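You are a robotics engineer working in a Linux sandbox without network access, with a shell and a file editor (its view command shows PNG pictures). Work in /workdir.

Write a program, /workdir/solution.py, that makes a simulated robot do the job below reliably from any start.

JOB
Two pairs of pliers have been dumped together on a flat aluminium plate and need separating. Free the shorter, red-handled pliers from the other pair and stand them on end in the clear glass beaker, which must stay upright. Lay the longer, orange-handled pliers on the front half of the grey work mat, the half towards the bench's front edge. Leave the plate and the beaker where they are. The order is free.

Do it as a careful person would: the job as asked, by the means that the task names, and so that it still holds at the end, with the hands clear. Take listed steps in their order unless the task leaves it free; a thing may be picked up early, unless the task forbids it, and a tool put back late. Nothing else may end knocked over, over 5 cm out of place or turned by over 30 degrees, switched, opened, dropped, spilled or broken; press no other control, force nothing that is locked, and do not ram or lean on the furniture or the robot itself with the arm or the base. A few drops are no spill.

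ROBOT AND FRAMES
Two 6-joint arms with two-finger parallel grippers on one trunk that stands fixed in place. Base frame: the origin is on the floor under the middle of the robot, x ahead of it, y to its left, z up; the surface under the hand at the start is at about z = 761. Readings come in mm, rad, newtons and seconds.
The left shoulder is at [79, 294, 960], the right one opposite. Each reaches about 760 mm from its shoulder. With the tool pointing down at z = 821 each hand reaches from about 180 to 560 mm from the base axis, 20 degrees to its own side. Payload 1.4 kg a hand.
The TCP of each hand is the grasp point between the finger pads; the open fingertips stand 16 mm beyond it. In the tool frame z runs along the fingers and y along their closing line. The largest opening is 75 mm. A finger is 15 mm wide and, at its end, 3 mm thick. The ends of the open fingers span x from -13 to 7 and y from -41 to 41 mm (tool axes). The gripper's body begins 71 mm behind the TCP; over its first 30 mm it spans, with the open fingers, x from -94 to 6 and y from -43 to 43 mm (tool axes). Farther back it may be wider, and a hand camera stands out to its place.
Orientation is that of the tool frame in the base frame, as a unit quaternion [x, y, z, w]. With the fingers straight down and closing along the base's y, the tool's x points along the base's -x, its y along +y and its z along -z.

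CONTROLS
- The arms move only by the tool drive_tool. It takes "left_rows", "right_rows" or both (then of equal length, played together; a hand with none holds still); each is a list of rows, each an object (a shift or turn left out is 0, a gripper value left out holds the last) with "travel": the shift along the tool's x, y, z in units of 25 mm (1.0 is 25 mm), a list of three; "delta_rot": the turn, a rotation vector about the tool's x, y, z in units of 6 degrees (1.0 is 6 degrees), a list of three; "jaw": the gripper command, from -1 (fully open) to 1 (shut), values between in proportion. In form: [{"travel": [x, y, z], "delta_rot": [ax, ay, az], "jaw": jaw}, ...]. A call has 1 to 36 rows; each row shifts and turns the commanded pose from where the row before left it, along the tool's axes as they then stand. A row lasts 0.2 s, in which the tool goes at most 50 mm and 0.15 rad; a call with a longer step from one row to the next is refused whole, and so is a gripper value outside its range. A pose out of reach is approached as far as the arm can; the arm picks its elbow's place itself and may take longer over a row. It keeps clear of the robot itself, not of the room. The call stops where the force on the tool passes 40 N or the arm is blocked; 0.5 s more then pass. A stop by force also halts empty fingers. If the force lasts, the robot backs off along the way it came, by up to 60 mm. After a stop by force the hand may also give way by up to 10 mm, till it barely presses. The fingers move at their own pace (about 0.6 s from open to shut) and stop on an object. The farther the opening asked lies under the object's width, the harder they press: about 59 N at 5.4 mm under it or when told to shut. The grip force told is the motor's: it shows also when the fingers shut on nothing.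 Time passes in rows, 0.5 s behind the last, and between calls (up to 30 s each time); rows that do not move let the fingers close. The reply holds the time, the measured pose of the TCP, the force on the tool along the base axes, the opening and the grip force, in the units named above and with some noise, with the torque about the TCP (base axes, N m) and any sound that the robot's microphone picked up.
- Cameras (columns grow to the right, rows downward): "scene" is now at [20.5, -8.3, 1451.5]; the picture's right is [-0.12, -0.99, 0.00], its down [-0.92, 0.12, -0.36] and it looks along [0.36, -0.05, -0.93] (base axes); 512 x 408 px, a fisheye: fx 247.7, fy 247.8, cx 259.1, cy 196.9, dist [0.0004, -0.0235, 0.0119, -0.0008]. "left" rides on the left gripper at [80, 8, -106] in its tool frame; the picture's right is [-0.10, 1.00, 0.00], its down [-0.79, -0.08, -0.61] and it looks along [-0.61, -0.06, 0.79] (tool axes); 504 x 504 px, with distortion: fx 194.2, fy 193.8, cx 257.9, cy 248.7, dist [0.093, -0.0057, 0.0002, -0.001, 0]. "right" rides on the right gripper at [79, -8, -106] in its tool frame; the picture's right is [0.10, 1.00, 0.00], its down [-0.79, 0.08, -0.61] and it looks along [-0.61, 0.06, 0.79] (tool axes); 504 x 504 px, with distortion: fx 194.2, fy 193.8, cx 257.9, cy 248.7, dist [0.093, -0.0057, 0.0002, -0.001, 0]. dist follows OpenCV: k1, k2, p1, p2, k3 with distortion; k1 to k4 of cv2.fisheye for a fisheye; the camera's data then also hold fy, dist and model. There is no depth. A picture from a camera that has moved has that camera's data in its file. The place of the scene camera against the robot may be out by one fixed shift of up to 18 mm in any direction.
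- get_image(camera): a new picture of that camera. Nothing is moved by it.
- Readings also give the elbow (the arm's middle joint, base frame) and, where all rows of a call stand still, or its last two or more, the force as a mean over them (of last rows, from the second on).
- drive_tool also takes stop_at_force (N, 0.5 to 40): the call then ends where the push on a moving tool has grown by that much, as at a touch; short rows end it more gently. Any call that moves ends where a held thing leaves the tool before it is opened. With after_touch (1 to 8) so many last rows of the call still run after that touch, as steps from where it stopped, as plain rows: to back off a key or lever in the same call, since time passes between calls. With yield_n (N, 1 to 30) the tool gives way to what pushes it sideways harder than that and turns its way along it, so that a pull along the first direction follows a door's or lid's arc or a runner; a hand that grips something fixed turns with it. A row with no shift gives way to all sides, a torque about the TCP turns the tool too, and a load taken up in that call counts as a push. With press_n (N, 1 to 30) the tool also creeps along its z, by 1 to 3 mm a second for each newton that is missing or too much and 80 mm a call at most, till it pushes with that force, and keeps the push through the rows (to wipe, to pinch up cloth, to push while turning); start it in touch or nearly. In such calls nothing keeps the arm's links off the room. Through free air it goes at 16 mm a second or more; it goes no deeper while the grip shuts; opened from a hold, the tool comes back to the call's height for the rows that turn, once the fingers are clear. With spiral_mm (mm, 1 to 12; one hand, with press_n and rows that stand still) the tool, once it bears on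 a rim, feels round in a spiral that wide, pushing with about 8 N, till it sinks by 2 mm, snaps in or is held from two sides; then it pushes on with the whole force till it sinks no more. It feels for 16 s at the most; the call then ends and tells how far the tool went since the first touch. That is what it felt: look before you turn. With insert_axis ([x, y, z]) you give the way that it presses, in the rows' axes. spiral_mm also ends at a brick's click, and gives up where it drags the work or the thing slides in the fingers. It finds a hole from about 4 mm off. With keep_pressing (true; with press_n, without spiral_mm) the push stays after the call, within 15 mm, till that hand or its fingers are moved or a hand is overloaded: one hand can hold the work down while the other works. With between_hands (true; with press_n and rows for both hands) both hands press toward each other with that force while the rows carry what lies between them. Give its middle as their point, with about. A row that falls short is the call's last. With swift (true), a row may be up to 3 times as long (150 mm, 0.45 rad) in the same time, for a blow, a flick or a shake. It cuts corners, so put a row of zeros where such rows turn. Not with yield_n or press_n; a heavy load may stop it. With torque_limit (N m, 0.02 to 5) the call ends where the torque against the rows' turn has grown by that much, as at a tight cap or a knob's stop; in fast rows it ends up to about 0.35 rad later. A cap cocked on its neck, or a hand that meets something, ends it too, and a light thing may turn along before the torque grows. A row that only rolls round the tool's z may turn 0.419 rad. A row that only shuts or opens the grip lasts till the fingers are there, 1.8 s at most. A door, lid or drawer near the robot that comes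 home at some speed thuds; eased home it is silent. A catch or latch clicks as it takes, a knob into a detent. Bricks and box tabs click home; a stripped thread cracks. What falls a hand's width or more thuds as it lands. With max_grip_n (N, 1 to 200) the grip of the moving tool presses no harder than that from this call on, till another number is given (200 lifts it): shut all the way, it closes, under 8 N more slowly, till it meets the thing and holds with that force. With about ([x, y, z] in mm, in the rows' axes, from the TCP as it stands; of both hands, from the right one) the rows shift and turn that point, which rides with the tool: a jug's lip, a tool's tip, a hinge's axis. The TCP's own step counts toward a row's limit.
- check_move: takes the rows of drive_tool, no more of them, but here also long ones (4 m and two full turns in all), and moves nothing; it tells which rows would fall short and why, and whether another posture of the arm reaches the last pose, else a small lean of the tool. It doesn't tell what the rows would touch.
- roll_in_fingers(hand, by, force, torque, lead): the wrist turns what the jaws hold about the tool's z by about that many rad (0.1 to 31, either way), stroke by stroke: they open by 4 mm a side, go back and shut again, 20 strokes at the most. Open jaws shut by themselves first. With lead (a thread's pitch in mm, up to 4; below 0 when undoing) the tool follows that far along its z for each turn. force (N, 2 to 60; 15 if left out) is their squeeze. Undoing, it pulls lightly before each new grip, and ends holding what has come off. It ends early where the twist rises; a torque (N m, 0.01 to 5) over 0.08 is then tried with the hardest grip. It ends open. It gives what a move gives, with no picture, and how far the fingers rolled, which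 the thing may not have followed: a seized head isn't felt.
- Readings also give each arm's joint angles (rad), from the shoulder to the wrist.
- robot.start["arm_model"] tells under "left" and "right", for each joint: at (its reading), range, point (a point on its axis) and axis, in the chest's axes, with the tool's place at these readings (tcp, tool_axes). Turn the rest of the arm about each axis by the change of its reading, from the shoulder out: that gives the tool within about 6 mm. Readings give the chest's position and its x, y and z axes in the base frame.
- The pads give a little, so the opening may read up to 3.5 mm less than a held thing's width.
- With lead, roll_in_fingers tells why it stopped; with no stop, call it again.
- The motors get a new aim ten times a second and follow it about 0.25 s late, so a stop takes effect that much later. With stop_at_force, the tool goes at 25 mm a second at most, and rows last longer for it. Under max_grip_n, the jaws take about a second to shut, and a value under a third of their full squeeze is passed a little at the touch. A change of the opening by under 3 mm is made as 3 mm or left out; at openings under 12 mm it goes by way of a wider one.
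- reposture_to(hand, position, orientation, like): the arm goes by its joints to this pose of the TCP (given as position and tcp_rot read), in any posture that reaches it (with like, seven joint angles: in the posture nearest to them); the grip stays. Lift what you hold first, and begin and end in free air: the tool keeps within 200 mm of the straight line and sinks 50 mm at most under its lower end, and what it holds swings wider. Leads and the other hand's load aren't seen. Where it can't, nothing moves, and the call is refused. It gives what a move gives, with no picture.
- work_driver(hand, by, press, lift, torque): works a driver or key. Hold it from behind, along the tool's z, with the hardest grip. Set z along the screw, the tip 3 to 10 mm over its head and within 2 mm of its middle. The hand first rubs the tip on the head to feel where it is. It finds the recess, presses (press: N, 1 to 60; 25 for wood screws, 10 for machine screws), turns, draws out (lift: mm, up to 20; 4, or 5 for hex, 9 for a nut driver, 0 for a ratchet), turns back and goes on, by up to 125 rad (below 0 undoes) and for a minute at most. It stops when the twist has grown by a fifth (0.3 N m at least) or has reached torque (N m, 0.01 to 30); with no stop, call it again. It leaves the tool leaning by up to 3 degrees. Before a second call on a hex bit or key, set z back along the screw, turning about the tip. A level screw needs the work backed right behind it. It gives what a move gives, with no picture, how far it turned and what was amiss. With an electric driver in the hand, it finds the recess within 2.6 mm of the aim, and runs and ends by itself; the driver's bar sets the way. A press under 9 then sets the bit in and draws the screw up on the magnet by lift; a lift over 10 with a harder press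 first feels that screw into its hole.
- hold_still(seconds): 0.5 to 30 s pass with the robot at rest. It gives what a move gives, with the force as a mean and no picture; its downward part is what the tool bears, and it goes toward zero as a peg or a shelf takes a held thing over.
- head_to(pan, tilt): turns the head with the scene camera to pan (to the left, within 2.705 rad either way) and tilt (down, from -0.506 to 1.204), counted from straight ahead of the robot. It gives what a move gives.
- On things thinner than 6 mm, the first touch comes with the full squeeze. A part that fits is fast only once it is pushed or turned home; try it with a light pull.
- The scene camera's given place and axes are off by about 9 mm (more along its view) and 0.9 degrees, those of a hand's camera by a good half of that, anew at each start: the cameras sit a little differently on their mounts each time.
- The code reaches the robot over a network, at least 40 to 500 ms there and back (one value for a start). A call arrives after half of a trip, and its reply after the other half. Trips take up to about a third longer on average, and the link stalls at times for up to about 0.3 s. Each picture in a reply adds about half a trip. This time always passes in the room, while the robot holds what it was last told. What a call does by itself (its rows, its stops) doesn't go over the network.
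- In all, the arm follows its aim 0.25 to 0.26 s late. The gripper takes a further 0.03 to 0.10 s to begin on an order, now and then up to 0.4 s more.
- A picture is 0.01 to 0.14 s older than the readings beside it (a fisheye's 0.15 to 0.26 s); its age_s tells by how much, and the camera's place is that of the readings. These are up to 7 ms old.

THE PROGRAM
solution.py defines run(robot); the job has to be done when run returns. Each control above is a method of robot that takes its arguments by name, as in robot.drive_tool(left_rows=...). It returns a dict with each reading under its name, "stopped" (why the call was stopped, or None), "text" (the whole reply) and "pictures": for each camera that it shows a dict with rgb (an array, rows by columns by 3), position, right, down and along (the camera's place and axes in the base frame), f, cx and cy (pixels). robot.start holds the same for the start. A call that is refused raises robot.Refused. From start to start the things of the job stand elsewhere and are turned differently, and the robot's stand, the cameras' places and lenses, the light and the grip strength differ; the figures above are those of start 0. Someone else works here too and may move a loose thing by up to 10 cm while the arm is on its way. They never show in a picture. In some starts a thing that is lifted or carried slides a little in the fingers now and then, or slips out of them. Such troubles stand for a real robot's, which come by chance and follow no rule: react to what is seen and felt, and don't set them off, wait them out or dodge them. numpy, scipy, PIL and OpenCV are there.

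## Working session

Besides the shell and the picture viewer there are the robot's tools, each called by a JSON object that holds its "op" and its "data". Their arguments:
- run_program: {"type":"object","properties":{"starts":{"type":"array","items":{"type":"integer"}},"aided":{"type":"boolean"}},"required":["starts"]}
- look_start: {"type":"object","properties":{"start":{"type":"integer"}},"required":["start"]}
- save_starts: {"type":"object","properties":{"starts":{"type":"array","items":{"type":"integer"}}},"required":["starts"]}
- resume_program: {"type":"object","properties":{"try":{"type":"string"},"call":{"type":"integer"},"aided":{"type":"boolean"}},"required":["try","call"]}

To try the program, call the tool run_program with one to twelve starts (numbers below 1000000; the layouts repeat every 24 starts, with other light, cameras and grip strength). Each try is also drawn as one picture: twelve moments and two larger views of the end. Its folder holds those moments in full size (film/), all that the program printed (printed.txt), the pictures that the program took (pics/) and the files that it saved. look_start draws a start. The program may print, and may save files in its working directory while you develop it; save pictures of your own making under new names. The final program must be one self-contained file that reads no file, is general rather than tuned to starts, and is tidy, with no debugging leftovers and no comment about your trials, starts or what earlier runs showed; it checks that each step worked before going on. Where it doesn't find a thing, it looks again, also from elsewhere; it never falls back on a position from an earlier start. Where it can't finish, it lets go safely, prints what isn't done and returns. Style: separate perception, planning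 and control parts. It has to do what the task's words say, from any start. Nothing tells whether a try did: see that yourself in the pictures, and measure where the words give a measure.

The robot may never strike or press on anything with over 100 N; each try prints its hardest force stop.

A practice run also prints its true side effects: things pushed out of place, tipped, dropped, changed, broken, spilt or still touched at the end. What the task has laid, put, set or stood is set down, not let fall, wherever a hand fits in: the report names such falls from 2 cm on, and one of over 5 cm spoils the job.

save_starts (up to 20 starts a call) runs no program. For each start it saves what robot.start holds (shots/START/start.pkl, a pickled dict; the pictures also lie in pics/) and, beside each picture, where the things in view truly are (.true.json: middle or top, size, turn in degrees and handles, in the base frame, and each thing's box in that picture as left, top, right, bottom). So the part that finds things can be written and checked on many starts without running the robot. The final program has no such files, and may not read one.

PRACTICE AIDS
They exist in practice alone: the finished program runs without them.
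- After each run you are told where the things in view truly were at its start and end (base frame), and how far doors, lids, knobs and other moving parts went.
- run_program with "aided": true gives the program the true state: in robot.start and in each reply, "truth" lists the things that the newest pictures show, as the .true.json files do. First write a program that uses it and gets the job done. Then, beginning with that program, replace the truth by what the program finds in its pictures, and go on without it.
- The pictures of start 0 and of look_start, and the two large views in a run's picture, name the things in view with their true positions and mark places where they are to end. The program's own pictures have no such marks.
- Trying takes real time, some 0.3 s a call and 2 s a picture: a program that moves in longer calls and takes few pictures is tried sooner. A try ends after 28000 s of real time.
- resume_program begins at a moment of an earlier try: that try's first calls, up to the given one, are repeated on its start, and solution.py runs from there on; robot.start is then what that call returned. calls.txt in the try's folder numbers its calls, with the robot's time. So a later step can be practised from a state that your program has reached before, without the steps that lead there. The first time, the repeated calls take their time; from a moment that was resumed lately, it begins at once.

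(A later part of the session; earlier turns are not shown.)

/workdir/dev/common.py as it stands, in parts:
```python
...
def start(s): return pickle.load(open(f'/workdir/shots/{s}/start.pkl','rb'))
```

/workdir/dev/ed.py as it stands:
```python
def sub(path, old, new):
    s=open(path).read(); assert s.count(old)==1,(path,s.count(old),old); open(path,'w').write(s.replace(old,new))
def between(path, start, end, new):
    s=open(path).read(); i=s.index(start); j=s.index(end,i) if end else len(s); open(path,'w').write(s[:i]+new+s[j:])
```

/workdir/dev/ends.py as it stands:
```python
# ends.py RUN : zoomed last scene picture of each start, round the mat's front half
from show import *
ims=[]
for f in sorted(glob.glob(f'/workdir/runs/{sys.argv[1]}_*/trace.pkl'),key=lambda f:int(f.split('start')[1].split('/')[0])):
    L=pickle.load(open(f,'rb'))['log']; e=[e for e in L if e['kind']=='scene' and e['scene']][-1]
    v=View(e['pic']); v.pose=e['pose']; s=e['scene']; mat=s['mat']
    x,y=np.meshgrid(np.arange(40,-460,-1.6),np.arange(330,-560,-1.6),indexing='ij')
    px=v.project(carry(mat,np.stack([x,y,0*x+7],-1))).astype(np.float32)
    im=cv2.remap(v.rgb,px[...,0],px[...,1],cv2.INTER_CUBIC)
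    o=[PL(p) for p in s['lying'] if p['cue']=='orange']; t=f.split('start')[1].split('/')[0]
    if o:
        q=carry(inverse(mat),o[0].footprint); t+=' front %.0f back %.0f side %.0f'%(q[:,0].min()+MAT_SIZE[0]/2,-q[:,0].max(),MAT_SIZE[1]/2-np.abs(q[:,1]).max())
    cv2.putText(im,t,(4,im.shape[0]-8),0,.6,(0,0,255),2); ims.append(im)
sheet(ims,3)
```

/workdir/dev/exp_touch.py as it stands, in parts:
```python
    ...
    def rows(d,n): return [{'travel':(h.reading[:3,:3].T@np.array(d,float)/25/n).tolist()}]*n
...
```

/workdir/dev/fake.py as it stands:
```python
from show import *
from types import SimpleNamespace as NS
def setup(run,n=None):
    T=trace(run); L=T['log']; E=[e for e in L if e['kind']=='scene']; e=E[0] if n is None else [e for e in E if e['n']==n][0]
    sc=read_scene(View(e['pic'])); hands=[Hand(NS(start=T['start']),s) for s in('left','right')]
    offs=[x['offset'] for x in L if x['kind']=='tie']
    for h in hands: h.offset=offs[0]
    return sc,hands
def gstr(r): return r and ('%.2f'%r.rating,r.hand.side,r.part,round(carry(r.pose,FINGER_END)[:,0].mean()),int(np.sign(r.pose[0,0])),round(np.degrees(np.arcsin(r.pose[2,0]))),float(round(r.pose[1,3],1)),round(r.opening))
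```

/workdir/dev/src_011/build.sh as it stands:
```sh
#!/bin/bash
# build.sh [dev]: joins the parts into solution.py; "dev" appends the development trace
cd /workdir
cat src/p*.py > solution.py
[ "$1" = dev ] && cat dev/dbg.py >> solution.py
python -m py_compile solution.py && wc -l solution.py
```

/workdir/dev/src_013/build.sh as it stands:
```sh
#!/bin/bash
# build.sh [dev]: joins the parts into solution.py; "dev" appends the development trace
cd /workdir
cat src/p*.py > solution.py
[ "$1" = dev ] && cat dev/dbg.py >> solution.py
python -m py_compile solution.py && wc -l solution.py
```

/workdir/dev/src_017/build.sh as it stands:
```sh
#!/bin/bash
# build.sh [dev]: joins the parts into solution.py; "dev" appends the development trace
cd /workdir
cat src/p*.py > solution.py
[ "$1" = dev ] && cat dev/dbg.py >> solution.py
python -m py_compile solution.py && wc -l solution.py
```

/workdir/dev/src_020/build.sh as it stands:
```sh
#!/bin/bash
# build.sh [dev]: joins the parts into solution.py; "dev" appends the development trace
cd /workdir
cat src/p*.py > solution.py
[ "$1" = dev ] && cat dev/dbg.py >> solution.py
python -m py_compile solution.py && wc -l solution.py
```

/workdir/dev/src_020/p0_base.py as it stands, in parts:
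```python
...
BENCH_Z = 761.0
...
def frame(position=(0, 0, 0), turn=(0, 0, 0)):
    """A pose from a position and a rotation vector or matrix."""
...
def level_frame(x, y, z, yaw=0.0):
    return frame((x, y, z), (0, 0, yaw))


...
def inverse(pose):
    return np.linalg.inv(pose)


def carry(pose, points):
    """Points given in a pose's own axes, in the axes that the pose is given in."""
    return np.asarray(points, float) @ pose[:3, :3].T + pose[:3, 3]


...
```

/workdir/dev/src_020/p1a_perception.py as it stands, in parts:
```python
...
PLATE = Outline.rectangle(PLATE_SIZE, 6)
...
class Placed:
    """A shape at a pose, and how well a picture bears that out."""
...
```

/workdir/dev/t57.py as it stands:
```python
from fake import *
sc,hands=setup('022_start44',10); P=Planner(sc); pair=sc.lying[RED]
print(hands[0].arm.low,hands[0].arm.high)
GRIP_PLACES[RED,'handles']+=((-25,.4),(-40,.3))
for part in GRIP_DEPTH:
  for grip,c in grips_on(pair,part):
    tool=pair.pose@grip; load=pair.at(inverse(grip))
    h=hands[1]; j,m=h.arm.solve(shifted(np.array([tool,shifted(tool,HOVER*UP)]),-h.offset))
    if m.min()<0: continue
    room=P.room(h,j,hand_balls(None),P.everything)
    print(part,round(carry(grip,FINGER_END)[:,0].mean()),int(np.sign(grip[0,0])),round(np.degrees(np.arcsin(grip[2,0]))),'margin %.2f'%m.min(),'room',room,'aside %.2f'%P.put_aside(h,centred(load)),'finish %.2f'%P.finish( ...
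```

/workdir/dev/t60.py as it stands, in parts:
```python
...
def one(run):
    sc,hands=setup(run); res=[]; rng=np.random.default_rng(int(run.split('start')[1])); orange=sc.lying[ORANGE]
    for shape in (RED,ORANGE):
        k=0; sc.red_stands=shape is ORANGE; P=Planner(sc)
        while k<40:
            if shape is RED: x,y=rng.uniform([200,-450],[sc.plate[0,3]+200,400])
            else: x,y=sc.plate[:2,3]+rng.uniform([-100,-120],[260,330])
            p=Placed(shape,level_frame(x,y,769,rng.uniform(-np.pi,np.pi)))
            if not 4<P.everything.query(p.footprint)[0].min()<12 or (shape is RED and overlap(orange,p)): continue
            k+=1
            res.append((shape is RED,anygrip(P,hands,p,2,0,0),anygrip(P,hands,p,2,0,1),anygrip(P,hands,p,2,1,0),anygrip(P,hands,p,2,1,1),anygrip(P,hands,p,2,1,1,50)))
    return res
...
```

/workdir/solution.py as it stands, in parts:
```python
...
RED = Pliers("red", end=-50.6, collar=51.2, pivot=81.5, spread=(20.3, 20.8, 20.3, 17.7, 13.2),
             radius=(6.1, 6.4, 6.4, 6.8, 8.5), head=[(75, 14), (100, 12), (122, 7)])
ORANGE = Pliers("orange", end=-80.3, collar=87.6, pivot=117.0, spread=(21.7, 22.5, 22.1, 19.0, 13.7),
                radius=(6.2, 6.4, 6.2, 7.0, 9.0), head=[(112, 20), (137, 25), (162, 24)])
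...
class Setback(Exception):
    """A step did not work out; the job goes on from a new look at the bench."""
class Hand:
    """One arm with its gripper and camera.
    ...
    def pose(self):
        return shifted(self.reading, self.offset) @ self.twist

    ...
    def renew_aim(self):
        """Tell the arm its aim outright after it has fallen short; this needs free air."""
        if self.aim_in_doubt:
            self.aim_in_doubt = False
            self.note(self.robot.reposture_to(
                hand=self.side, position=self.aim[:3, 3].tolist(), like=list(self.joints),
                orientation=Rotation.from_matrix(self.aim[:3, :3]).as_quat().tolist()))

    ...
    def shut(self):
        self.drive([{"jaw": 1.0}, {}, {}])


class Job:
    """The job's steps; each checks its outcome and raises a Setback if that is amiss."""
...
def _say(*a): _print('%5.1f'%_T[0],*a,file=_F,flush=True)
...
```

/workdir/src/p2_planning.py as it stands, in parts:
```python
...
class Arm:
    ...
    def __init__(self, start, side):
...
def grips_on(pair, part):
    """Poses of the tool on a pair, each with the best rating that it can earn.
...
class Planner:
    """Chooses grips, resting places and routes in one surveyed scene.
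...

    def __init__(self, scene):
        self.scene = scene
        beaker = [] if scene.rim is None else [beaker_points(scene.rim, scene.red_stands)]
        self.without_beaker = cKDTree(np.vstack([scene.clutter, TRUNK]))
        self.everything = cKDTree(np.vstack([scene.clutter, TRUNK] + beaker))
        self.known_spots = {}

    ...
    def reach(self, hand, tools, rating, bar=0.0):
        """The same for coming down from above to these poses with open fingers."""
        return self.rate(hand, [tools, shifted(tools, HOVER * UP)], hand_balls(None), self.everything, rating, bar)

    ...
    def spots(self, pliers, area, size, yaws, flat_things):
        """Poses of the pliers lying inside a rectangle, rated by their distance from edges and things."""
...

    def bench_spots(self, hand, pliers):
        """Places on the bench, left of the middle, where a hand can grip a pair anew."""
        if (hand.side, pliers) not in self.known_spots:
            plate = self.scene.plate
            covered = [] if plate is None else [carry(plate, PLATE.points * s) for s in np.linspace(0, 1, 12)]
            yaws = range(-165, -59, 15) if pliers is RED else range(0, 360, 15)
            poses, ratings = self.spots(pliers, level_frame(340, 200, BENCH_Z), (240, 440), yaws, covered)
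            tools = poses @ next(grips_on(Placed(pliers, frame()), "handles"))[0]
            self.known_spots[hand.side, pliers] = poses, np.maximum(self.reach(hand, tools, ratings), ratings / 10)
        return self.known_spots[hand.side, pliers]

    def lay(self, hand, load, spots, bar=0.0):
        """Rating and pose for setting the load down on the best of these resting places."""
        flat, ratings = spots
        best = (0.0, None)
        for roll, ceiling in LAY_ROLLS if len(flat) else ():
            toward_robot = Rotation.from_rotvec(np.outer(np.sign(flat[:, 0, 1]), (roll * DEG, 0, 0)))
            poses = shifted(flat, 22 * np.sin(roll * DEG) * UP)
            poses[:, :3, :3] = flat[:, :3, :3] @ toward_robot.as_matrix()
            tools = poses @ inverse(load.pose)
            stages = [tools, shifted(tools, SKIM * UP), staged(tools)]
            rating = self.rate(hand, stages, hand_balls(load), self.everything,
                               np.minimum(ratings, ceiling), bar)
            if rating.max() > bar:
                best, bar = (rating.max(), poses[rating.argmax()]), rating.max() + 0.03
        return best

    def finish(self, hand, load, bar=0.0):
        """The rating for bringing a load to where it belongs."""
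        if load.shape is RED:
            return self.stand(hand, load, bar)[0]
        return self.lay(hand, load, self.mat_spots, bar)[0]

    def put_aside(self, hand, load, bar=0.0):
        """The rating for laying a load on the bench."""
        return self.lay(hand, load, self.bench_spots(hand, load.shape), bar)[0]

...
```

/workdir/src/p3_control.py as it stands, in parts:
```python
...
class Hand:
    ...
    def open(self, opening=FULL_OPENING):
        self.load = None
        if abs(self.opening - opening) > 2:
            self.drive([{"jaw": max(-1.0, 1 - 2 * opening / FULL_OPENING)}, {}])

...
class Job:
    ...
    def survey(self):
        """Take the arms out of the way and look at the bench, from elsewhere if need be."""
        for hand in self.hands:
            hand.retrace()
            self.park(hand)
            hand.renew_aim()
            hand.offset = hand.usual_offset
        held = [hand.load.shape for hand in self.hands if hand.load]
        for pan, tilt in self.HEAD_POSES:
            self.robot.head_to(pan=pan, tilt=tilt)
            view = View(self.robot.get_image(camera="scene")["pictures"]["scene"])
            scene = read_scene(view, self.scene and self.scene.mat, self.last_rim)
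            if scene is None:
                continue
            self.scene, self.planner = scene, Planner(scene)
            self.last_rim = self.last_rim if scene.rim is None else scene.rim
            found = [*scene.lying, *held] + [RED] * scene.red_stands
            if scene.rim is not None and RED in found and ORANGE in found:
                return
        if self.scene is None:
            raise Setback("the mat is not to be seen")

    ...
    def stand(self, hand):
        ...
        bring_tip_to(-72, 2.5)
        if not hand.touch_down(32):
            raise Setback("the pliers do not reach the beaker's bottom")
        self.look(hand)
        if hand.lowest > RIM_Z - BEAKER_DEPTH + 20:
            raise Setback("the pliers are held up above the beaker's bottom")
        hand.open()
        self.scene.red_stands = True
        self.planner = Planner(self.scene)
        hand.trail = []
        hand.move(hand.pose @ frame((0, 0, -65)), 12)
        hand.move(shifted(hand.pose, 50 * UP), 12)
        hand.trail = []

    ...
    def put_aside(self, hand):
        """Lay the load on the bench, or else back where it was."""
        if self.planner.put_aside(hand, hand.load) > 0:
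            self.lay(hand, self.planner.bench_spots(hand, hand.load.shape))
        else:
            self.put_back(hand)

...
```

```bash
cd /workdir && cp -r src dev/src_022 && grep -n "Planner(\|bench_spots\|known_spots" src/*.py dev/dbg.py && cat > /tmp/e.py <<'EOF'
exec(open('dev/ed.py').read())
P='src/p2_planning.py'; C='src/p3_control.py'
between(P,'    def bench_spots(','    def lay(','''    def bench_spots(self, pliers):
        """Places on the bench, left of the beaker; best are those from which a hand can finish."""
        if pliers not in self.known_spots:
            plate = self.scene.plate
            covered = [] if plate is None else [carry(plate, PLATE.points * s) for s in np.linspace(0, 1, 12)]
            area = level_frame(340, 200, BENCH_Z)
            poses, ratings = self.spots(pliers, area, (240, 440), range(0, 360, 15), covered)
            grip = next(grips_on(Placed(pliers, frame()), "handles"))[0]
            load = Placed(pliers, inverse(grip))
            onward = [self.reach(hand, poses @ grip, np.minimum(ratings, self.finish(hand, load)))
                      for hand in self.hands]
            self.known_spots[pliers] = poses, np.max([ratings / 10, *onward], axis=0)
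        return self.known_spots[pliers]

''')
sub(P,'''    def __init__(self, scene):
        self.scene = scene
''','''    def __init__(self, scene, hands):
        self.scene, self.hands = scene, hands
''')
sub(P,'self.bench_spots(hand, load.shape)','self.bench_spots(load.shape)')
sub(C,'bench_spots(hand, hand.load.shape)','bench_spots(hand.load.shape)')
sub(C,'scene, Planner(scene)','scene, Planner(scene, self.hands)')
sub(C,'Planner(self.scene)','Planner(self.scene, self.hands)')
EOF
python /tmp/e.py && src/build.sh dev && cd dev && sed -i 's/Planner(sc)/Planner(sc,hands)/' t57.py t59.py t60.py && time OMP_NUM_THREADS=1 python t59.py
```

```text
src/p2_planning.py:272:        self.known_spots = {}
src/p2_planning.py:375:    def bench_spots(self, hand, pliers):
src/p2_planning.py:377:        if (hand.side, pliers) not in self.known_spots:
src/p2_planning.py:383:            self.known_spots[hand.side, pliers] = poses, np.maximum(self.reach(hand, tools, ratings), ratings / 10)
src/p2_planning.py:384:        return self.known_spots[hand.side, pliers]
src/p2_planning.py:410:        return self.lay(hand, load, self.bench_spots(hand, load.shape), bar)[0]
src/p3_control.py:199:            self.scene, self.planner = scene, Planner(scene)
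src/p3_control.py:380:        self.planner = Planner(self.scene)
src/p3_control.py:411:            self.lay(hand, self.planner.bench_spots(hand, hand.load.shape))
1726 solution.py
red 192 none 0.06 weak(<.2) 0.25 direct 0.45 time 2.6 max 8.4
orange 96 none 0.08 weak(<.2) 0.12 direct 0.92 time 2.3 max 7.0
real	3m52.376s
user	6m53.640s
sys	0m0.852s
```

```bash
cd /workdir && cat > dev/exp_late.py <<'EOF'

# ---- experiment: let go at a random moment of the carry ----
_left={RED:2,ORANGE:1}; _budget=[None]; _rng=[None]; _pick=Job.pick; _drive=Hand.drive
def _pick2(job,pair):
    _budget[0]=None; _pick(job,pair); h=job.holder
    if _rng[0] is None: _rng[0]=np.random.default_rng(int(abs(job.robot.start['left_position'][0])*10)+SEED)
    if _left[pair.shape] and job.planner.finish(h,h.load)>.05:
        _left[pair.shape]-=1; _budget[0]=int(_rng[0].uniform(5,62 if pair.shape is RED else 32))
def _drive2(h,rows):
    if h.load is None or _budget[0] is None: return _drive(h,rows)
    if _budget[0]>=len(rows): _budget[0]-=len(rows); return _drive(h,rows)
    k=_budget[0]; _budget[0]=None; rows=[dict(r) for r in rows[:k+3]]; rows[k]['jaw']=-1.0
    _say('DROP',h.load.shape.cue,(h.pose@h.load.pose)[:3,3],k); h.load=None
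    try: _drive(h,rows)
    finally:
        h.aim=h.reading; h.aim_in_doubt=True; h.renew_aim(); h.shut(); _say('DROP at',h.pose[:3,3])
    raise Setback('induced')
Job.pick=_pick2; Hand.drive=_drive2; Job.ATTEMPTS=9
SEED=1
EOF
src/build.sh dev && cat dev/exp_late.py >> solution.py && python -m py_compile solution.py
```

```text
1726 solution.py
```

{"op": "run_program", "data": {"starts": [26,27,32,40,41,45,46,47], "aided": true}}

```text
start 26: the program ran to its end; ended at 502 s after 346 calls; force stops 8, the hardest at 55 N; side effects: none; picture: runs/023_start26/film.png
truly, at the start (base frame, mm): pliers middle [320.0, 135.0, 789.0], turned -91.0 degrees; beaker top [383.0, -226.0, 765.0], turned 64.0 degrees; water pump pliers middle [320.0, 129.0, 777.0], turned -90.0 degrees; grey work mat top [530.0, 265.0, 762.0], turned -90.0 degrees; aluminium cooling plate middle [320.0, 130.0, 765.0], turned -90.0 degrees; big fan flashlight button middle [490.0, 288.0, 910.0], slid to -0.0 (shut 0.0, open 1.0); lab beaker middle [382.0, -228.0, 808.0], turned 64.0 degrees; big fan flashlight middle [523.0, 278.0, 882.0], turned 73.0 degrees; nail brush middle [460.0, -85.0, 778.0], turned -85.0 degrees; solder spool middle [491.0, -196.0, 782.0], turned -60.0 degrees; cotton swab middle [495.0, 5.0, 764.0], turned -10.0 degrees; big fan flashlight tail cap middle [524.0, 278.0, 772.0], turned 73.0 degrees; cotton swab middle [542.0, -94.0, 763.0], turned 4.0 degrees; cotton swab middle [546.0, -72.0, 763.0], turned -3.0 degrees; led board middle [550.0, 15.0, 764.0], turned -90.0 degrees; fine tweezers arm middle [584.0, -4.0, 765.0], turned to -0.0 degrees (shut 0.0, open 2.0)
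truly, at the end (base frame, mm): pliers middle [319.0, -192.0, 769.0], turned 56.0 degrees; beaker top [391.0, -227.0, 765.0], turned 80.0 degrees; water pump pliers middle [465.0, 346.0, 770.0], turned -91.0 degrees; grey work mat top [530.0, 265.0, 762.0], turned -90.0 degrees; big fan flashlight middle [523.0, 278.0, 882.0], turned 73.0 degrees; lab beaker middle [391.0, -229.0, 808.0], turned 80.0 degrees; alcohol bottle cap middle [475.0, -635.0, 894.0], turned -80.0 degrees; soldering iron cord middle [493.0, -400.0, 767.0]; battery pack middle [520.0, 525.0, 816.0], turned 60.0 degrees; battery cell middle [482.0, 606.0, 799.0], turned -90.0 degrees; alcohol bottle middle [475.0, -635.0, 830.0], turned -80.0 degrees; aluminium cooling plate middle [320.0, 130.0, 765.0], turned -90.0 degrees; big fan flashlight tail cap middle [524.0, 278.0, 772.0], turned 73.0 degrees; solder spool middle [491.0, -196.0, 782.0], turned -60.0 degrees; cell rack middle [465.0, 640.0, 776.0], turned -90.0 degrees; soldering iron middle [594.0, -280.0, 807.0], turned 0.0 degrees
truly, parts that move: big fan flashlight button slides from 0 (shut) to 1 (open) mm: -0 at the start, -0 to -0 on the way, -0 at the end; fine tweezers arm turns from 0 (shut) to 2 (open) degrees: -0 at the start, -0 to -0 on the way, -0 at the end; solder station heat dial turns from -120 (shut) to 120 (open) degrees: -120 at the start, -120 to -120 on the way, -120 at the end; big fan flashlight cooling fan turns from 0 (shut) to 360 (open) degrees: -0 at the start, -0 to -0 on the way, -0 at the end; charger go key slides from 0 (shut) to 2 (open) mm: -0 at the start, -0 to -0 on the way, -0 at the end; black tweezers arm turns from 0 (shut) to 4 (open) degrees: -0 at the start, -0 to -0 on the way, -0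 at the end
48 Setback: induced.
85 Setback: the right arm was stopped: stopped in row 1 (right hand): the force on the tool passed its limit at 46 N (the readings are from after the stop); the commanded pose is now the measured one.
120 Setback: the right arm was stopped: stopped in row 1 (right hand): the force on the tool passed its limit at 54 N (the readings are from after the stop); the commanded pose is now the measured one.
157 Setback: the right arm was stopped: stopped in row 1 (right hand): the force on the tool passed its limit at 46 N (the readings are from after the stop); the commanded pose is now the measured one.
188 Setback: the right arm was stopped: stopped in row 1 (right hand): the force on the tool passed its limit at 48 N (the readings are from after the stop); the commanded pose is now the measured one.
222 Setback: the right arm was stopped: stopped in row 1 (right hand): the force on the tool passed its limit at 55 N (the readings are from after the stop); the commanded pose is now the measured one.
255 Setback: the right arm was stopped: stopped in row 1 (right hand): the force on the tool passed its limit at 50 N (the readings are from after the stop); the commanded pose is now the measured one.
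288 Setback: the right arm was stopped: stopped in row 1 (right hand): the force on the tool passed its limit at 52 N (the readings are from after the stop); the commanded pose is now the measured one.
322 Setback: the right arm was stopped: stopped in row 1 (right hand): the force on the tool passed its limit at 50 N (the readings are from after the stop); the commanded pose is now the measured one.
347 Setback: the orange pliers are not where they were.
435 Setback: induced.
501 Not done: the red pliers do not stand in the beaker.
T 501

start 27: the program ran to its end; ended at 447 s after 213 calls; force stops 0; side effects: pliers was dropped, not set down; picture: runs/023_start27/film.png
truly, at the start (base frame, mm): pliers middle [320.0, 135.0, 789.0], turned -91.0 degrees; beaker top [315.0, -146.0, 765.0], turned 155.0 degrees; water pump pliers middle [320.0, 129.0, 777.0], turned -90.0 degrees; grey work mat top [530.0, 265.0, 762.0], turned -90.0 degrees; lab beaker middle [317.0, -147.0, 808.0], turned 155.0 degrees; big fan flashlight button middle [490.0, 288.0, 910.0], slid to -0.0 (shut 0.0, open 1.0); aluminium cooling plate middle [320.0, 130.0, 765.0], turned -90.0 degrees; big fan flashlight middle [523.0, 278.0, 882.0], turned 73.0 degrees; nail brush middle [460.0, -85.0, 778.0], turned -85.0 degrees; cotton swab middle [495.0, 5.0, 764.0], turned -10.0 degrees; solder spool middle [491.0, -196.0, 782.0], turned -60.0 degrees; cotton swab middle [546.0, -72.0, 763.0], turned -3.0 degrees; cotton swab middle [542.0, -94.0, 763.0], turned 4.0 degrees; big fan flashlight tail cap middle [524.0, 278.0, 772.0], turned 73.0 degrees; led board middle [550.0, 15.0, 764.0], turned -90.0 degrees; fine tweezers arm middle [584.0, -4.0, 765.0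], turned to -0.0 degrees (shut 0.0, open 2.0)
truly, at the end (base frame, mm): pliers middle [352.0, -36.0, 779.0], turned 119.0 degrees; beaker top [315.0, -146.0, 765.0], turned 155.0 degrees; water pump pliers middle [328.0, 128.0, 777.0], turned -94.0 degrees; grey work mat top [530.0, 265.0, 762.0], turned -90.0 degrees; big fan flashlight middle [523.0, 278.0, 882.0], turned 73.0 degrees; alcohol bottle cap middle [475.0, -635.0, 894.0], turned -80.0 degrees; soldering iron cord middle [493.0, -400.0, 767.0]; lab beaker middle [317.0, -147.0, 808.0], turned 155.0 degrees; battery pack middle [520.0, 525.0, 816.0], turned 60.0 degrees; alcohol bottle middle [475.0, -635.0, 830.0], turned -80.0 degrees; battery cell middle [482.0, 606.0, 799.0], turned -90.0 degrees; aluminium cooling plate middle [321.0, 130.0, 765.0], turned -90.0 degrees; big fan flashlight tail cap middle [524.0, 278.0, 772.0], turned 73.0 degrees; cell rack middle [465.0, 640.0, 776.0], turned -90.0 degrees; solder spool middle [491.0, -196.0, 782.0], turned -60.0 degrees; soldering iron middle [594.0, -280.0, 807.0], turned 0.0 degrees
truly, parts that move: big fan flashlight button slides from 0 (shut) to 1 (open) mm: -0 at the start, -0 to -0 on the way, -0 at the end; fine tweezers arm turns from 0 (shut) to 2 (open) degrees: -0 at the start, -0 to -0 on the way, -0 at the end; solder station heat dial turns from -120 (shut) to 120 (open) degrees: -120 at the start, -120 to -120 on the way, -120 at the end; big fan flashlight cooling fan turns from 0 (shut) to 360 (open) degrees: -0 at the start, -0 to -0 on the way, -0 at the end
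52 Setback: induced.
93 Setback: the red pliers are not where they were.
147 Setback: the fingers do not get round the red pliers.
204 Setback: the fingers do not get round the red pliers.
266 Setback: the fingers do not get round the red pliers.
306 Setback: no hand has a useful grip on the red pliers.
346 Setback: the red pliers are not where they were.
381 Setback: no hand has a useful grip on the red pliers.
430 Setback: the fingers do not get round the red pliers.
447 Not done: the red pliers do not stand in the beaker.
447 Not done: the orange pliers do not lie on the mat's front half.
T 447

start 32: the program ran to its end; ended at 706 s after 381 calls; force stops 0; side effects: beaker tipped; beaker was pushed out of place; picture: runs/023_start32/film.png
truly, at the start (base frame, mm): pliers middle [370.0, 35.0, 789.0], turned -91.0 degrees; beaker top [381.0, -206.0, 765.0], turned 113.0 degrees; water pump pliers middle [370.0, 29.0, 777.0], turned -90.0 degrees; grey work mat top [580.0, 165.0, 762.0], turned -90.0 degrees; aluminium cooling plate middle [370.0, 30.0, 765.0], turned -90.0 degrees; lab beaker middle [382.0, -208.0, 808.0], turned 113.0 degrees; big fan flashlight button middle [540.0, 188.0, 910.0], slid to -0.0 (shut 0.0, open 1.0); big fan flashlight middle [573.0, 178.0, 882.0], turned 73.0 degrees; nail brush middle [510.0, -185.0, 778.0], turned -85.0 degrees; big fan flashlight tail cap middle [574.0, 178.0, 772.0], turned 73.0 degrees; solder spool middle [541.0, -296.0, 782.0], turned -60.0 degrees; cotton swab middle [545.0, -95.0, 764.0], turned -10.0 degrees; cotton swab middle [592.0, -194.0, 763.0], turned 4.0 degrees; cotton swab middle [596.0, -172.0, 763.0], turned -3.0 degrees; battery pack middle [570.0, 425.0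, 816.0], turned 60.0 degrees; led board middle [600.0, -85.0, 764.0], turned -90.0 degrees
truly, at the end (base frame, mm): pliers middle [488.0, -160.0, 769.0], turned 89.0 degrees; beaker top [443.0, -213.0, 795.0], turned -176.0 degrees; water pump pliers middle [523.0, 98.0, 770.0], turned 91.0 degrees; grey work mat top [580.0, 165.0, 762.0], turned -90.0 degrees; battery cell middle [532.0, 506.0, 799.0], turned -90.0 degrees; lab beaker middle [442.0, -170.0, 794.0], turned -176.0 degrees; battery pack middle [570.0, 425.0, 816.0], turned 60.0 degrees; cell rack middle [515.0, 540.0, 776.0], turned -90.0 degrees; solder spool middle [541.0, -296.0, 782.0], turned -60.0 degrees; battery cell middle [532.0, 574.0, 799.0], turned -20.0 degrees; big fan flashlight middle [573.0, 178.0, 882.0], turned 73.0 degrees; soldering iron cord middle [543.0, -500.0, 767.0]; soldering iron middle [644.0, -380.0, 807.0], turned 0.0 degrees; nail brush middle [542.0, -189.0, 778.0], turned -87.0 degrees
truly, parts that move: big fan flashlight button slides from 0 (shut) to 1 (open) mm: -0 at the start, -0 to -0 on the way, -0 at the end; charger go key slides from 0 (shut) to 2 (open) mm: -0 at the start, -0 to -0 on the way, -0 at the end; fine tweezers arm turns from 0 (shut) to 2 (open) degrees: -0 at the start, -0 to -0 on the way, -0 at the end; charger lid turns from 0 (shut) to 105 (open) degrees: -0 at the start, -0 to -0 on the way, -0 at the end
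42 Setback: the red pliers have slipped out of the fingers.
199 Setback: induced.
258 Setback: the red pliers have slipped out of the fingers.
345 Setback: the pliers do not reach the surface.
443 Setback: the red pliers have slipped out of the fingers.
610 Setback: induced.
T 705

start 40: the program ran to its end; ended at 267 s after 150 calls; force stops 0; side effects: none; picture: runs/023_start40/film.png
truly, at the start (base frame, mm): pliers middle [420.0, 35.0, 789.0], turned -91.0 degrees; beaker top [444.0, -166.0, 765.0], turned -94.0 degrees; water pump pliers middle [420.0, 29.0, 777.0], turned -90.0 degrees; grey work mat top [630.0, 165.0, 762.0], turned -90.0 degrees; lab beaker middle [444.0, -164.0, 808.0], turned -94.0 degrees; aluminium cooling plate middle [420.0, 30.0, 765.0], turned -90.0 degrees; nail brush middle [560.0, -185.0, 778.0], turned -85.0 degrees; big fan flashlight button middle [590.0, 188.0, 910.0], slid to -0.0 (shut 0.0, open 1.0); solder spool middle [591.0, -296.0, 782.0], turned -60.0 degrees; big fan flashlight middle [623.0, 178.0, 882.0], turned 73.0 degrees; cotton swab middle [595.0, -95.0, 764.0], turned -10.0 degrees; cotton swab middle [642.0, -194.0, 763.0], turned 4.0 degrees; cotton swab middle [646.0, -172.0, 763.0], turned -3.0 degrees; big fan flashlight tail cap middle [624.0, 178.0, 772.0], turned 73.0 degrees; led board middle [650.0, -85.0, 764.0], turned -90.0 degrees; fine tweezers arm middle [684.0, -104.0, 765.0], turned to -0.0 degrees (shut 0.0, open 2.0)
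truly, at the end (base frame, mm): pliers middle [471.0, -154.0, 771.0], turned 90.0 degrees; beaker top [444.0, -195.0, 765.0], turned -102.0 degrees; water pump pliers middle [570.0, 229.0, 770.0], turned -91.0 degrees; grey work mat top [630.0, 165.0, 762.0], turned -90.0 degrees; lab beaker middle [444.0, -193.0, 808.0], turned -102.0 degrees; battery cell middle [582.0, 506.0, 799.0], turned -90.0 degrees; cell rack middle [565.0, 540.0, 776.0], turned -90.0 degrees; battery pack middle [620.0, 425.0, 816.0], turned 60.0 degrees; battery cell middle [582.0, 574.0, 799.0], turned -20.0 degrees; solder spool middle [591.0, -296.0, 782.0], turned -60.0 degrees; soldering iron cord middle [593.0, -500.0, 767.0]; big fan flashlight middle [623.0, 178.0, 882.0], turned 73.0 degrees
truly, parts that move: big fan flashlight button slides from 0 (shut) to 1 (open) mm: -0 at the start, -0 to -0 on the way, -0 at the end; fine tweezers arm turns from 0 (shut) to 2 (open) degrees: -0 at the start, -0 to -0 on the way, -0 at the end; big fan flashlight cooling fan turns from 0 (shut) to 360 (open) degrees: -0 at the start, -0 to -0 on the way, -0 at the end; charger lid turns from 0 (shut) to 105 (open) degrees: -0 at the start, -0 to -0 on the way, -0 at the end; black tweezers arm turns from 0 (shut) to 4 (open) degrees: -0 at the start, -0 to -0 on the way, -0 at the end
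60 Setback: induced.
72 Setback: no hand has a useful grip on the red pliers.
80 Setback: no hand has a useful grip on the red pliers.
87 Setback: no hand has a useful grip on the red pliers.
94 Setback: no hand has a useful grip on the red pliers.
101 Setback: no hand has a useful grip on the red pliers.
109 Setback: no hand has a useful grip on the red pliers.
116 Setback: no hand has a useful grip on the red pliers.
123 Setback: no hand has a useful grip on the red pliers.
181 Setback: induced.
266 Not done: the red pliers do not stand in the beaker.
T 266

start 41: the program ran to its end; ended at 215 s after 121 calls; force stops 0; side effects: none; picture: runs/023_start41/film.png
truly, at the start (base frame, mm): pliers middle [370.0, 135.0, 789.0], turned -91.0 degrees; water pump pliers middle [370.0, 129.0, 777.0], turned -90.0 degrees; grey work mat top [580.0, 265.0, 762.0], turned -90.0 degrees; aluminium cooling plate middle [370.0, 130.0, 765.0], turned -90.0 degrees; lab beaker middle [347.0, -266.0, 808.0], turned -26.0 degrees; big fan flashlight button middle [540.0, 288.0, 910.0], slid to -0.0 (shut 0.0, open 1.0); big fan flashlight middle [573.0, 278.0, 882.0], turned 73.0 degrees; nail brush middle [510.0, -85.0, 778.0], turned -85.0 degrees; solder spool middle [541.0, -196.0, 782.0], turned -60.0 degrees; big fan flashlight tail cap middle [574.0, 278.0, 772.0], turned 73.0 degrees; cotton swab middle [545.0, 5.0, 764.0], turned -10.0 degrees; cotton swab middle [592.0, -94.0, 763.0], turned 4.0 degrees; cotton swab middle [596.0, -72.0, 763.0], turned -3.0 degrees; led board middle [600.0, 15.0, 764.0], turned -90.0 degrees; soldering iron middle [644.0, -280.0, 807.0], turned 0.0 degrees; led board middle [640.0, -170.0, 762.0],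 turned -10.0 degrees
truly, at the end (base frame, mm): pliers middle [283.0, -193.0, 769.0], turned 10.0 degrees; beaker top [349.0, -267.0, 765.0], turned -26.0 degrees; water pump pliers middle [517.0, 167.0, 770.0], turned 93.0 degrees; grey work mat top [580.0, 265.0, 762.0], turned -90.0 degrees; lab beaker middle [347.0, -266.0, 808.0], turned -26.0 degrees; big fan flashlight middle [573.0, 278.0, 882.0], turned 73.0 degrees; alcohol bottle cap middle [525.0, -635.0, 894.0], turned -80.0 degrees; soldering iron cord middle [543.0, -400.0, 767.0]; battery pack middle [570.0, 525.0, 816.0], turned 60.0 degrees; battery cell middle [532.0, 606.0, 799.0], turned -90.0 degrees; alcohol bottle middle [525.0, -635.0, 830.0], turned -80.0 degrees; aluminium cooling plate middle [371.0, 130.0, 765.0], turned -90.0 degrees; cell rack middle [515.0, 640.0, 776.0], turned -90.0 degrees; solder spool middle [541.0, -196.0, 782.0], turned -60.0 degrees; battery cell middle [532.0, 674.0, 799.0], turned -20.0 degrees; big fan flashlight tail cap middle [574.0, 278.0, 772.0], turned 73.0 degrees
truly, parts that move: big fan flashlight button slides from 0 (shut) to 1 (open) mm: -0 at the start, -0 to -0 on the way, -0 at the end; fine tweezers arm turns from 0 (shut) to 2 (open) degrees: -0 at the start, -0 to -0 on the way, -0 at the end; solder station heat dial turns from -120 (shut) to 120 (open) degrees: -120 at the start, -120 to -120 on the way, -120 at the end; big fan flashlight cooling fan turns from 0 (shut) to 360 (open) degrees: -0 at the start, -0 to -0 on the way, -0 at the end
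48 Setback: induced.
60 Setback: no hand has a useful grip on the red pliers.
66 Setback: no hand has a useful grip on the red pliers.
72 Setback: no hand has a useful grip on the red pliers.
79 Setback: no hand has a useful grip on the red pliers.
85 Setback: no hand has a useful grip on the red pliers.
91 Setback: no hand has a useful grip on the red pliers.
97 Setback: no hand has a useful grip on the red pliers.
103 Setback: no hand has a useful grip on the red pliers.
145 Setback: induced.
215 Not done: the red pliers do not stand in the beaker.
T 215

start 45: the program ran to its end; ended at 309 s after 168 calls; force stops 0; side effects: hero light battery tipped; hero light was pushed out of place; picture: runs/023_start45/film.png
truly, at the start (base frame, mm): pliers middle [370.0, 85.0, 789.0], turned -91.0 degrees; beaker top [407.0, -186.0, 765.0], turned 86.0 degrees; water pump pliers middle [370.0, 79.0, 777.0], turned -90.0 degrees; grey work mat top [580.0, 215.0, 762.0], turned -90.0 degrees; aluminium cooling plate middle [370.0, 80.0, 765.0], turned -90.0 degrees; lab beaker middle [407.0, -188.0, 808.0], turned 86.0 degrees; big fan flashlight middle [573.0, 228.0, 882.0], turned 73.0 degrees; big fan flashlight tail cap middle [574.0, 228.0, 772.0], turned 73.0 degrees; nail brush middle [510.0, -135.0, 778.0], turned -85.0 degrees; cotton swab middle [545.0, -45.0, 764.0], turned -10.0 degrees; led board middle [600.0, -35.0, 764.0], turned -90.0 degrees; solder spool middle [541.0, -246.0, 782.0], turned -60.0 degrees; fine tweezers arm middle [634.0, -54.0, 765.0], turned to -0.0 degrees (shut 0.0, open 2.0); cotton swab middle [592.0, -144.0, 763.0], turned 4.0 degrees; cotton swab middle [596.0, -122.0, 763.0], turned -3.0 degrees
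truly, at the end (base frame, mm): pliers middle [485.0, -141.0, 789.0], turned 100.0 degrees; beaker top [407.0, -186.0, 765.0], turned 86.0 degrees; water pump pliers middle [533.0, 131.0, 770.0], turned 97.0 degrees; grey work mat top [580.0, 215.0, 762.0], turned -90.0 degrees; lab beaker middle [407.0, -188.0, 808.0], turned 86.0 degrees; battery pack middle [570.0, 475.0, 816.0], turned 60.0 degrees; battery cell middle [532.0, 556.0, 799.0], turned -90.0 degrees; soldering iron cord middle [543.0, -450.0, 767.0]; alcohol bottle cap middle [525.0, -685.0, 894.0], turned -80.0 degrees; cell rack middle [515.0, 590.0, 776.0], turned -90.0 degrees; solder spool middle [541.0, -246.0, 782.0], turned -60.0 degrees; battery cell middle [532.0, 624.0, 799.0], turned -20.0 degrees; big fan flashlight tail cap middle [590.0, 276.0, 791.0], turned -39.0 degrees; aluminium cooling plate middle [370.0, 80.0, 765.0], turned -90.0 degrees; soldering iron middle [644.0, -330.0, 807.0], turned 0.0 degrees; alcohol bottle middle [525.0, -685.0, 830.0], turned -80.0 degrees
truly, parts that move: fine tweezers arm turns from 0 (shut) to 2 (open) degrees: -0 at the start, -0 to -0 on the way, -0 at the end; big fan flashlight button slides from 0 (shut) to 1 (open) mm: -0 at the start, -0 to -0 on the way, -0 at the end; big fan flashlight cooling fan turns from 0 (shut) to 360 (open) degrees: -0 at the start, -0 to -0 on the way, -0 at the end
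50 Setback: induced.
74 Setback: the orange pliers are not where they were.
183 Setback: induced.
216 Setback: the fingers do not get round the orange pliers.
T 308

start 46: the program ran to its end; ended at 249 s after 110 calls; force stops 0; side effects: none; picture: runs/023_start46/film.png
truly, at the start (base frame, mm): pliers middle [420.0, 35.0, 789.0], turned -91.0 degrees; beaker top [333.0, -209.0, 765.0], turned 9.0 degrees; water pump pliers middle [420.0, 29.0, 777.0], turned -90.0 degrees; grey work mat top [630.0, 165.0, 762.0], turned -90.0 degrees; lab beaker middle [331.0, -209.0, 808.0], turned 9.0 degrees; aluminium cooling plate middle [420.0, 30.0, 765.0], turned -90.0 degrees; big fan flashlight middle [623.0, 178.0, 882.0], turned 73.0 degrees; nail brush middle [560.0, -185.0, 778.0], turned -85.0 degrees; big fan flashlight tail cap middle [624.0, 178.0, 772.0], turned 73.0 degrees; cotton swab middle [595.0, -95.0, 764.0], turned -10.0 degrees; solder spool middle [591.0, -296.0, 782.0], turned -60.0 degrees; cotton swab middle [642.0, -194.0, 763.0], turned 4.0 degrees; cotton swab middle [646.0, -172.0, 763.0], turned -3.0 degrees; led board middle [650.0, -85.0, 764.0], turned -90.0 degrees
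truly, at the end (base frame, mm): pliers middle [345.0, -203.0, 849.0], turned -145.0 degrees; beaker top [333.0, -209.0, 765.0], turned 9.0 degrees; water pump pliers middle [575.0, 239.0, 770.0], turned -93.0 degrees; grey work mat top [630.0, 165.0, 762.0], turned -90.0 degrees; lab beaker middle [331.0, -209.0, 808.0], turned 9.0 degrees; battery cell middle [582.0, 506.0, 799.0], turned -90.0 degrees; cell rack middle [565.0, 540.0, 776.0], turned -90.0 degrees; battery pack middle [620.0, 425.0, 816.0], turned 60.0 degrees; battery cell middle [582.0, 574.0, 799.0], turned -20.0 degrees; solder spool middle [591.0, -296.0, 782.0], turned -60.0 degrees; soldering iron cord middle [593.0, -500.0, 767.0]; big fan flashlight middle [623.0, 178.0, 882.0], turned 73.0 degrees
truly, parts that move: fine tweezers arm turns from 0 (shut) to 2 (open) degrees: -0 at the start, -0 to -0 on the way, -0 at the end; big fan flashlight button slides from 0 (shut) to 1 (open) mm: -0 at the start, -0 to -0 on the way, -0 at the end; big fan flashlight cooling fan turns from 0 (shut) to 360 (open) degrees: -0 at the start, -0 to -0 on the way, -0 at the end; charger lid turns from 0 (shut) to 105 (open) degrees: -0 at the start, -0 to -0 on the way, -0 at the end; black tweezers arm turns from 0 (shut) to 4 (open) degrees: -0 at the start, -0 to -0 on the way, -0 at the end
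73 Setback: induced.
172 Setback: induced.
182 Setback: no hand has a useful grip on the orange pliers.
190 Setback: no hand has a useful grip on the orange pliers.
198 Setback: no hand has a useful grip on the orange pliers.
206 Setback: no hand has a useful grip on the orange pliers.
215 Setback: no hand has a useful grip on the orange pliers.
223 Setback: no hand has a useful grip on the orange pliers.
232 Setback: no hand has a useful grip on the orange pliers.
240 Setback: no hand has a useful grip on the orange pliers.
T 248

start 47: the program ran to its end; ended at 327 s after 164 calls; force stops 0; side effects: pliers was dropped, not set down; picture: runs/023_start47/film.png
truly, at the start (base frame, mm): pliers middle [420.0, 35.0, 789.0], turned -91.0 degrees; beaker top [395.0, -165.0, 765.0], turned -118.0 degrees; water pump pliers middle [420.0, 29.0, 777.0], turned -90.0 degrees; grey work mat top [630.0, 165.0, 762.0], turned -90.0 degrees; lab beaker middle [396.0, -164.0, 808.0], turned -118.0 degrees; big fan flashlight button middle [590.0, 188.0, 910.0], slid to -0.0 (shut 0.0, open 1.0); aluminium cooling plate middle [420.0, 30.0, 765.0], turned -90.0 degrees; big fan flashlight middle [623.0, 178.0, 882.0], turned 73.0 degrees; nail brush middle [560.0, -185.0, 778.0], turned -85.0 degrees; big fan flashlight tail cap middle [624.0, 178.0, 772.0], turned 73.0 degrees; cotton swab middle [595.0, -95.0, 764.0], turned -10.0 degrees; solder spool middle [591.0, -296.0, 782.0], turned -60.0 degrees; cotton swab middle [642.0, -194.0, 763.0], turned 4.0 degrees; cotton swab middle [646.0, -172.0, 763.0], turned -3.0 degrees; battery pack middle [620.0, 425.0, 816.0], turned 60.0 degrees; led board middle [650.0, -85.0, 764.0], turned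 -90.0 degrees
truly, at the end (base frame, mm): pliers middle [415.0, -109.0, 772.0], turned 102.0 degrees; beaker top [400.0, -173.0, 765.0], turned -119.0 degrees; water pump pliers middle [429.0, 26.0, 777.0], turned -87.0 degrees; grey work mat top [630.0, 165.0, 762.0], turned -90.0 degrees; lab beaker middle [401.0, -171.0, 808.0], turned -119.0 degrees; battery cell middle [582.0, 506.0, 799.0], turned -90.0 degrees; cell rack middle [565.0, 540.0, 776.0], turned -90.0 degrees; battery pack middle [620.0, 425.0, 816.0], turned 60.0 degrees; solder spool middle [591.0, -296.0, 782.0], turned -60.0 degrees; battery cell middle [582.0, 574.0, 799.0], turned -20.0 degrees; soldering iron cord middle [593.0, -500.0, 767.0]; big fan flashlight middle [623.0, 178.0, 882.0], turned 73.0 degrees
truly, parts that move: big fan flashlight button slides from 0 (shut) to 1 (open) mm: -0 at the start, -0 to -0 on the way, -0 at the end; fine tweezers arm turns from 0 (shut) to 2 (open) degrees: -0 at the start, -0 to -0 on the way, -0 at the end; big fan flashlight cooling fan turns from 0 (shut) to 360 (open) degrees: -0 at the start, -0 to -0 on the way, -0 at the end
41 Setback: induced.
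88 Setback: induced.
166 Setback: no hand has a useful grip on the red pliers.
175 Setback: no hand has a useful grip on the red pliers.
217 Setback: the fingers do not get round the red pliers.
265 Setback: the fingers do not get round the red pliers.
294 Setback: the red pliers are not where they were.
318 Setback: the red pliers are not where they were.
327 Not done: the red pliers do not stand in the beaker.
327 Not done: the orange pliers do not lie on the mat's front half.
T 327
```

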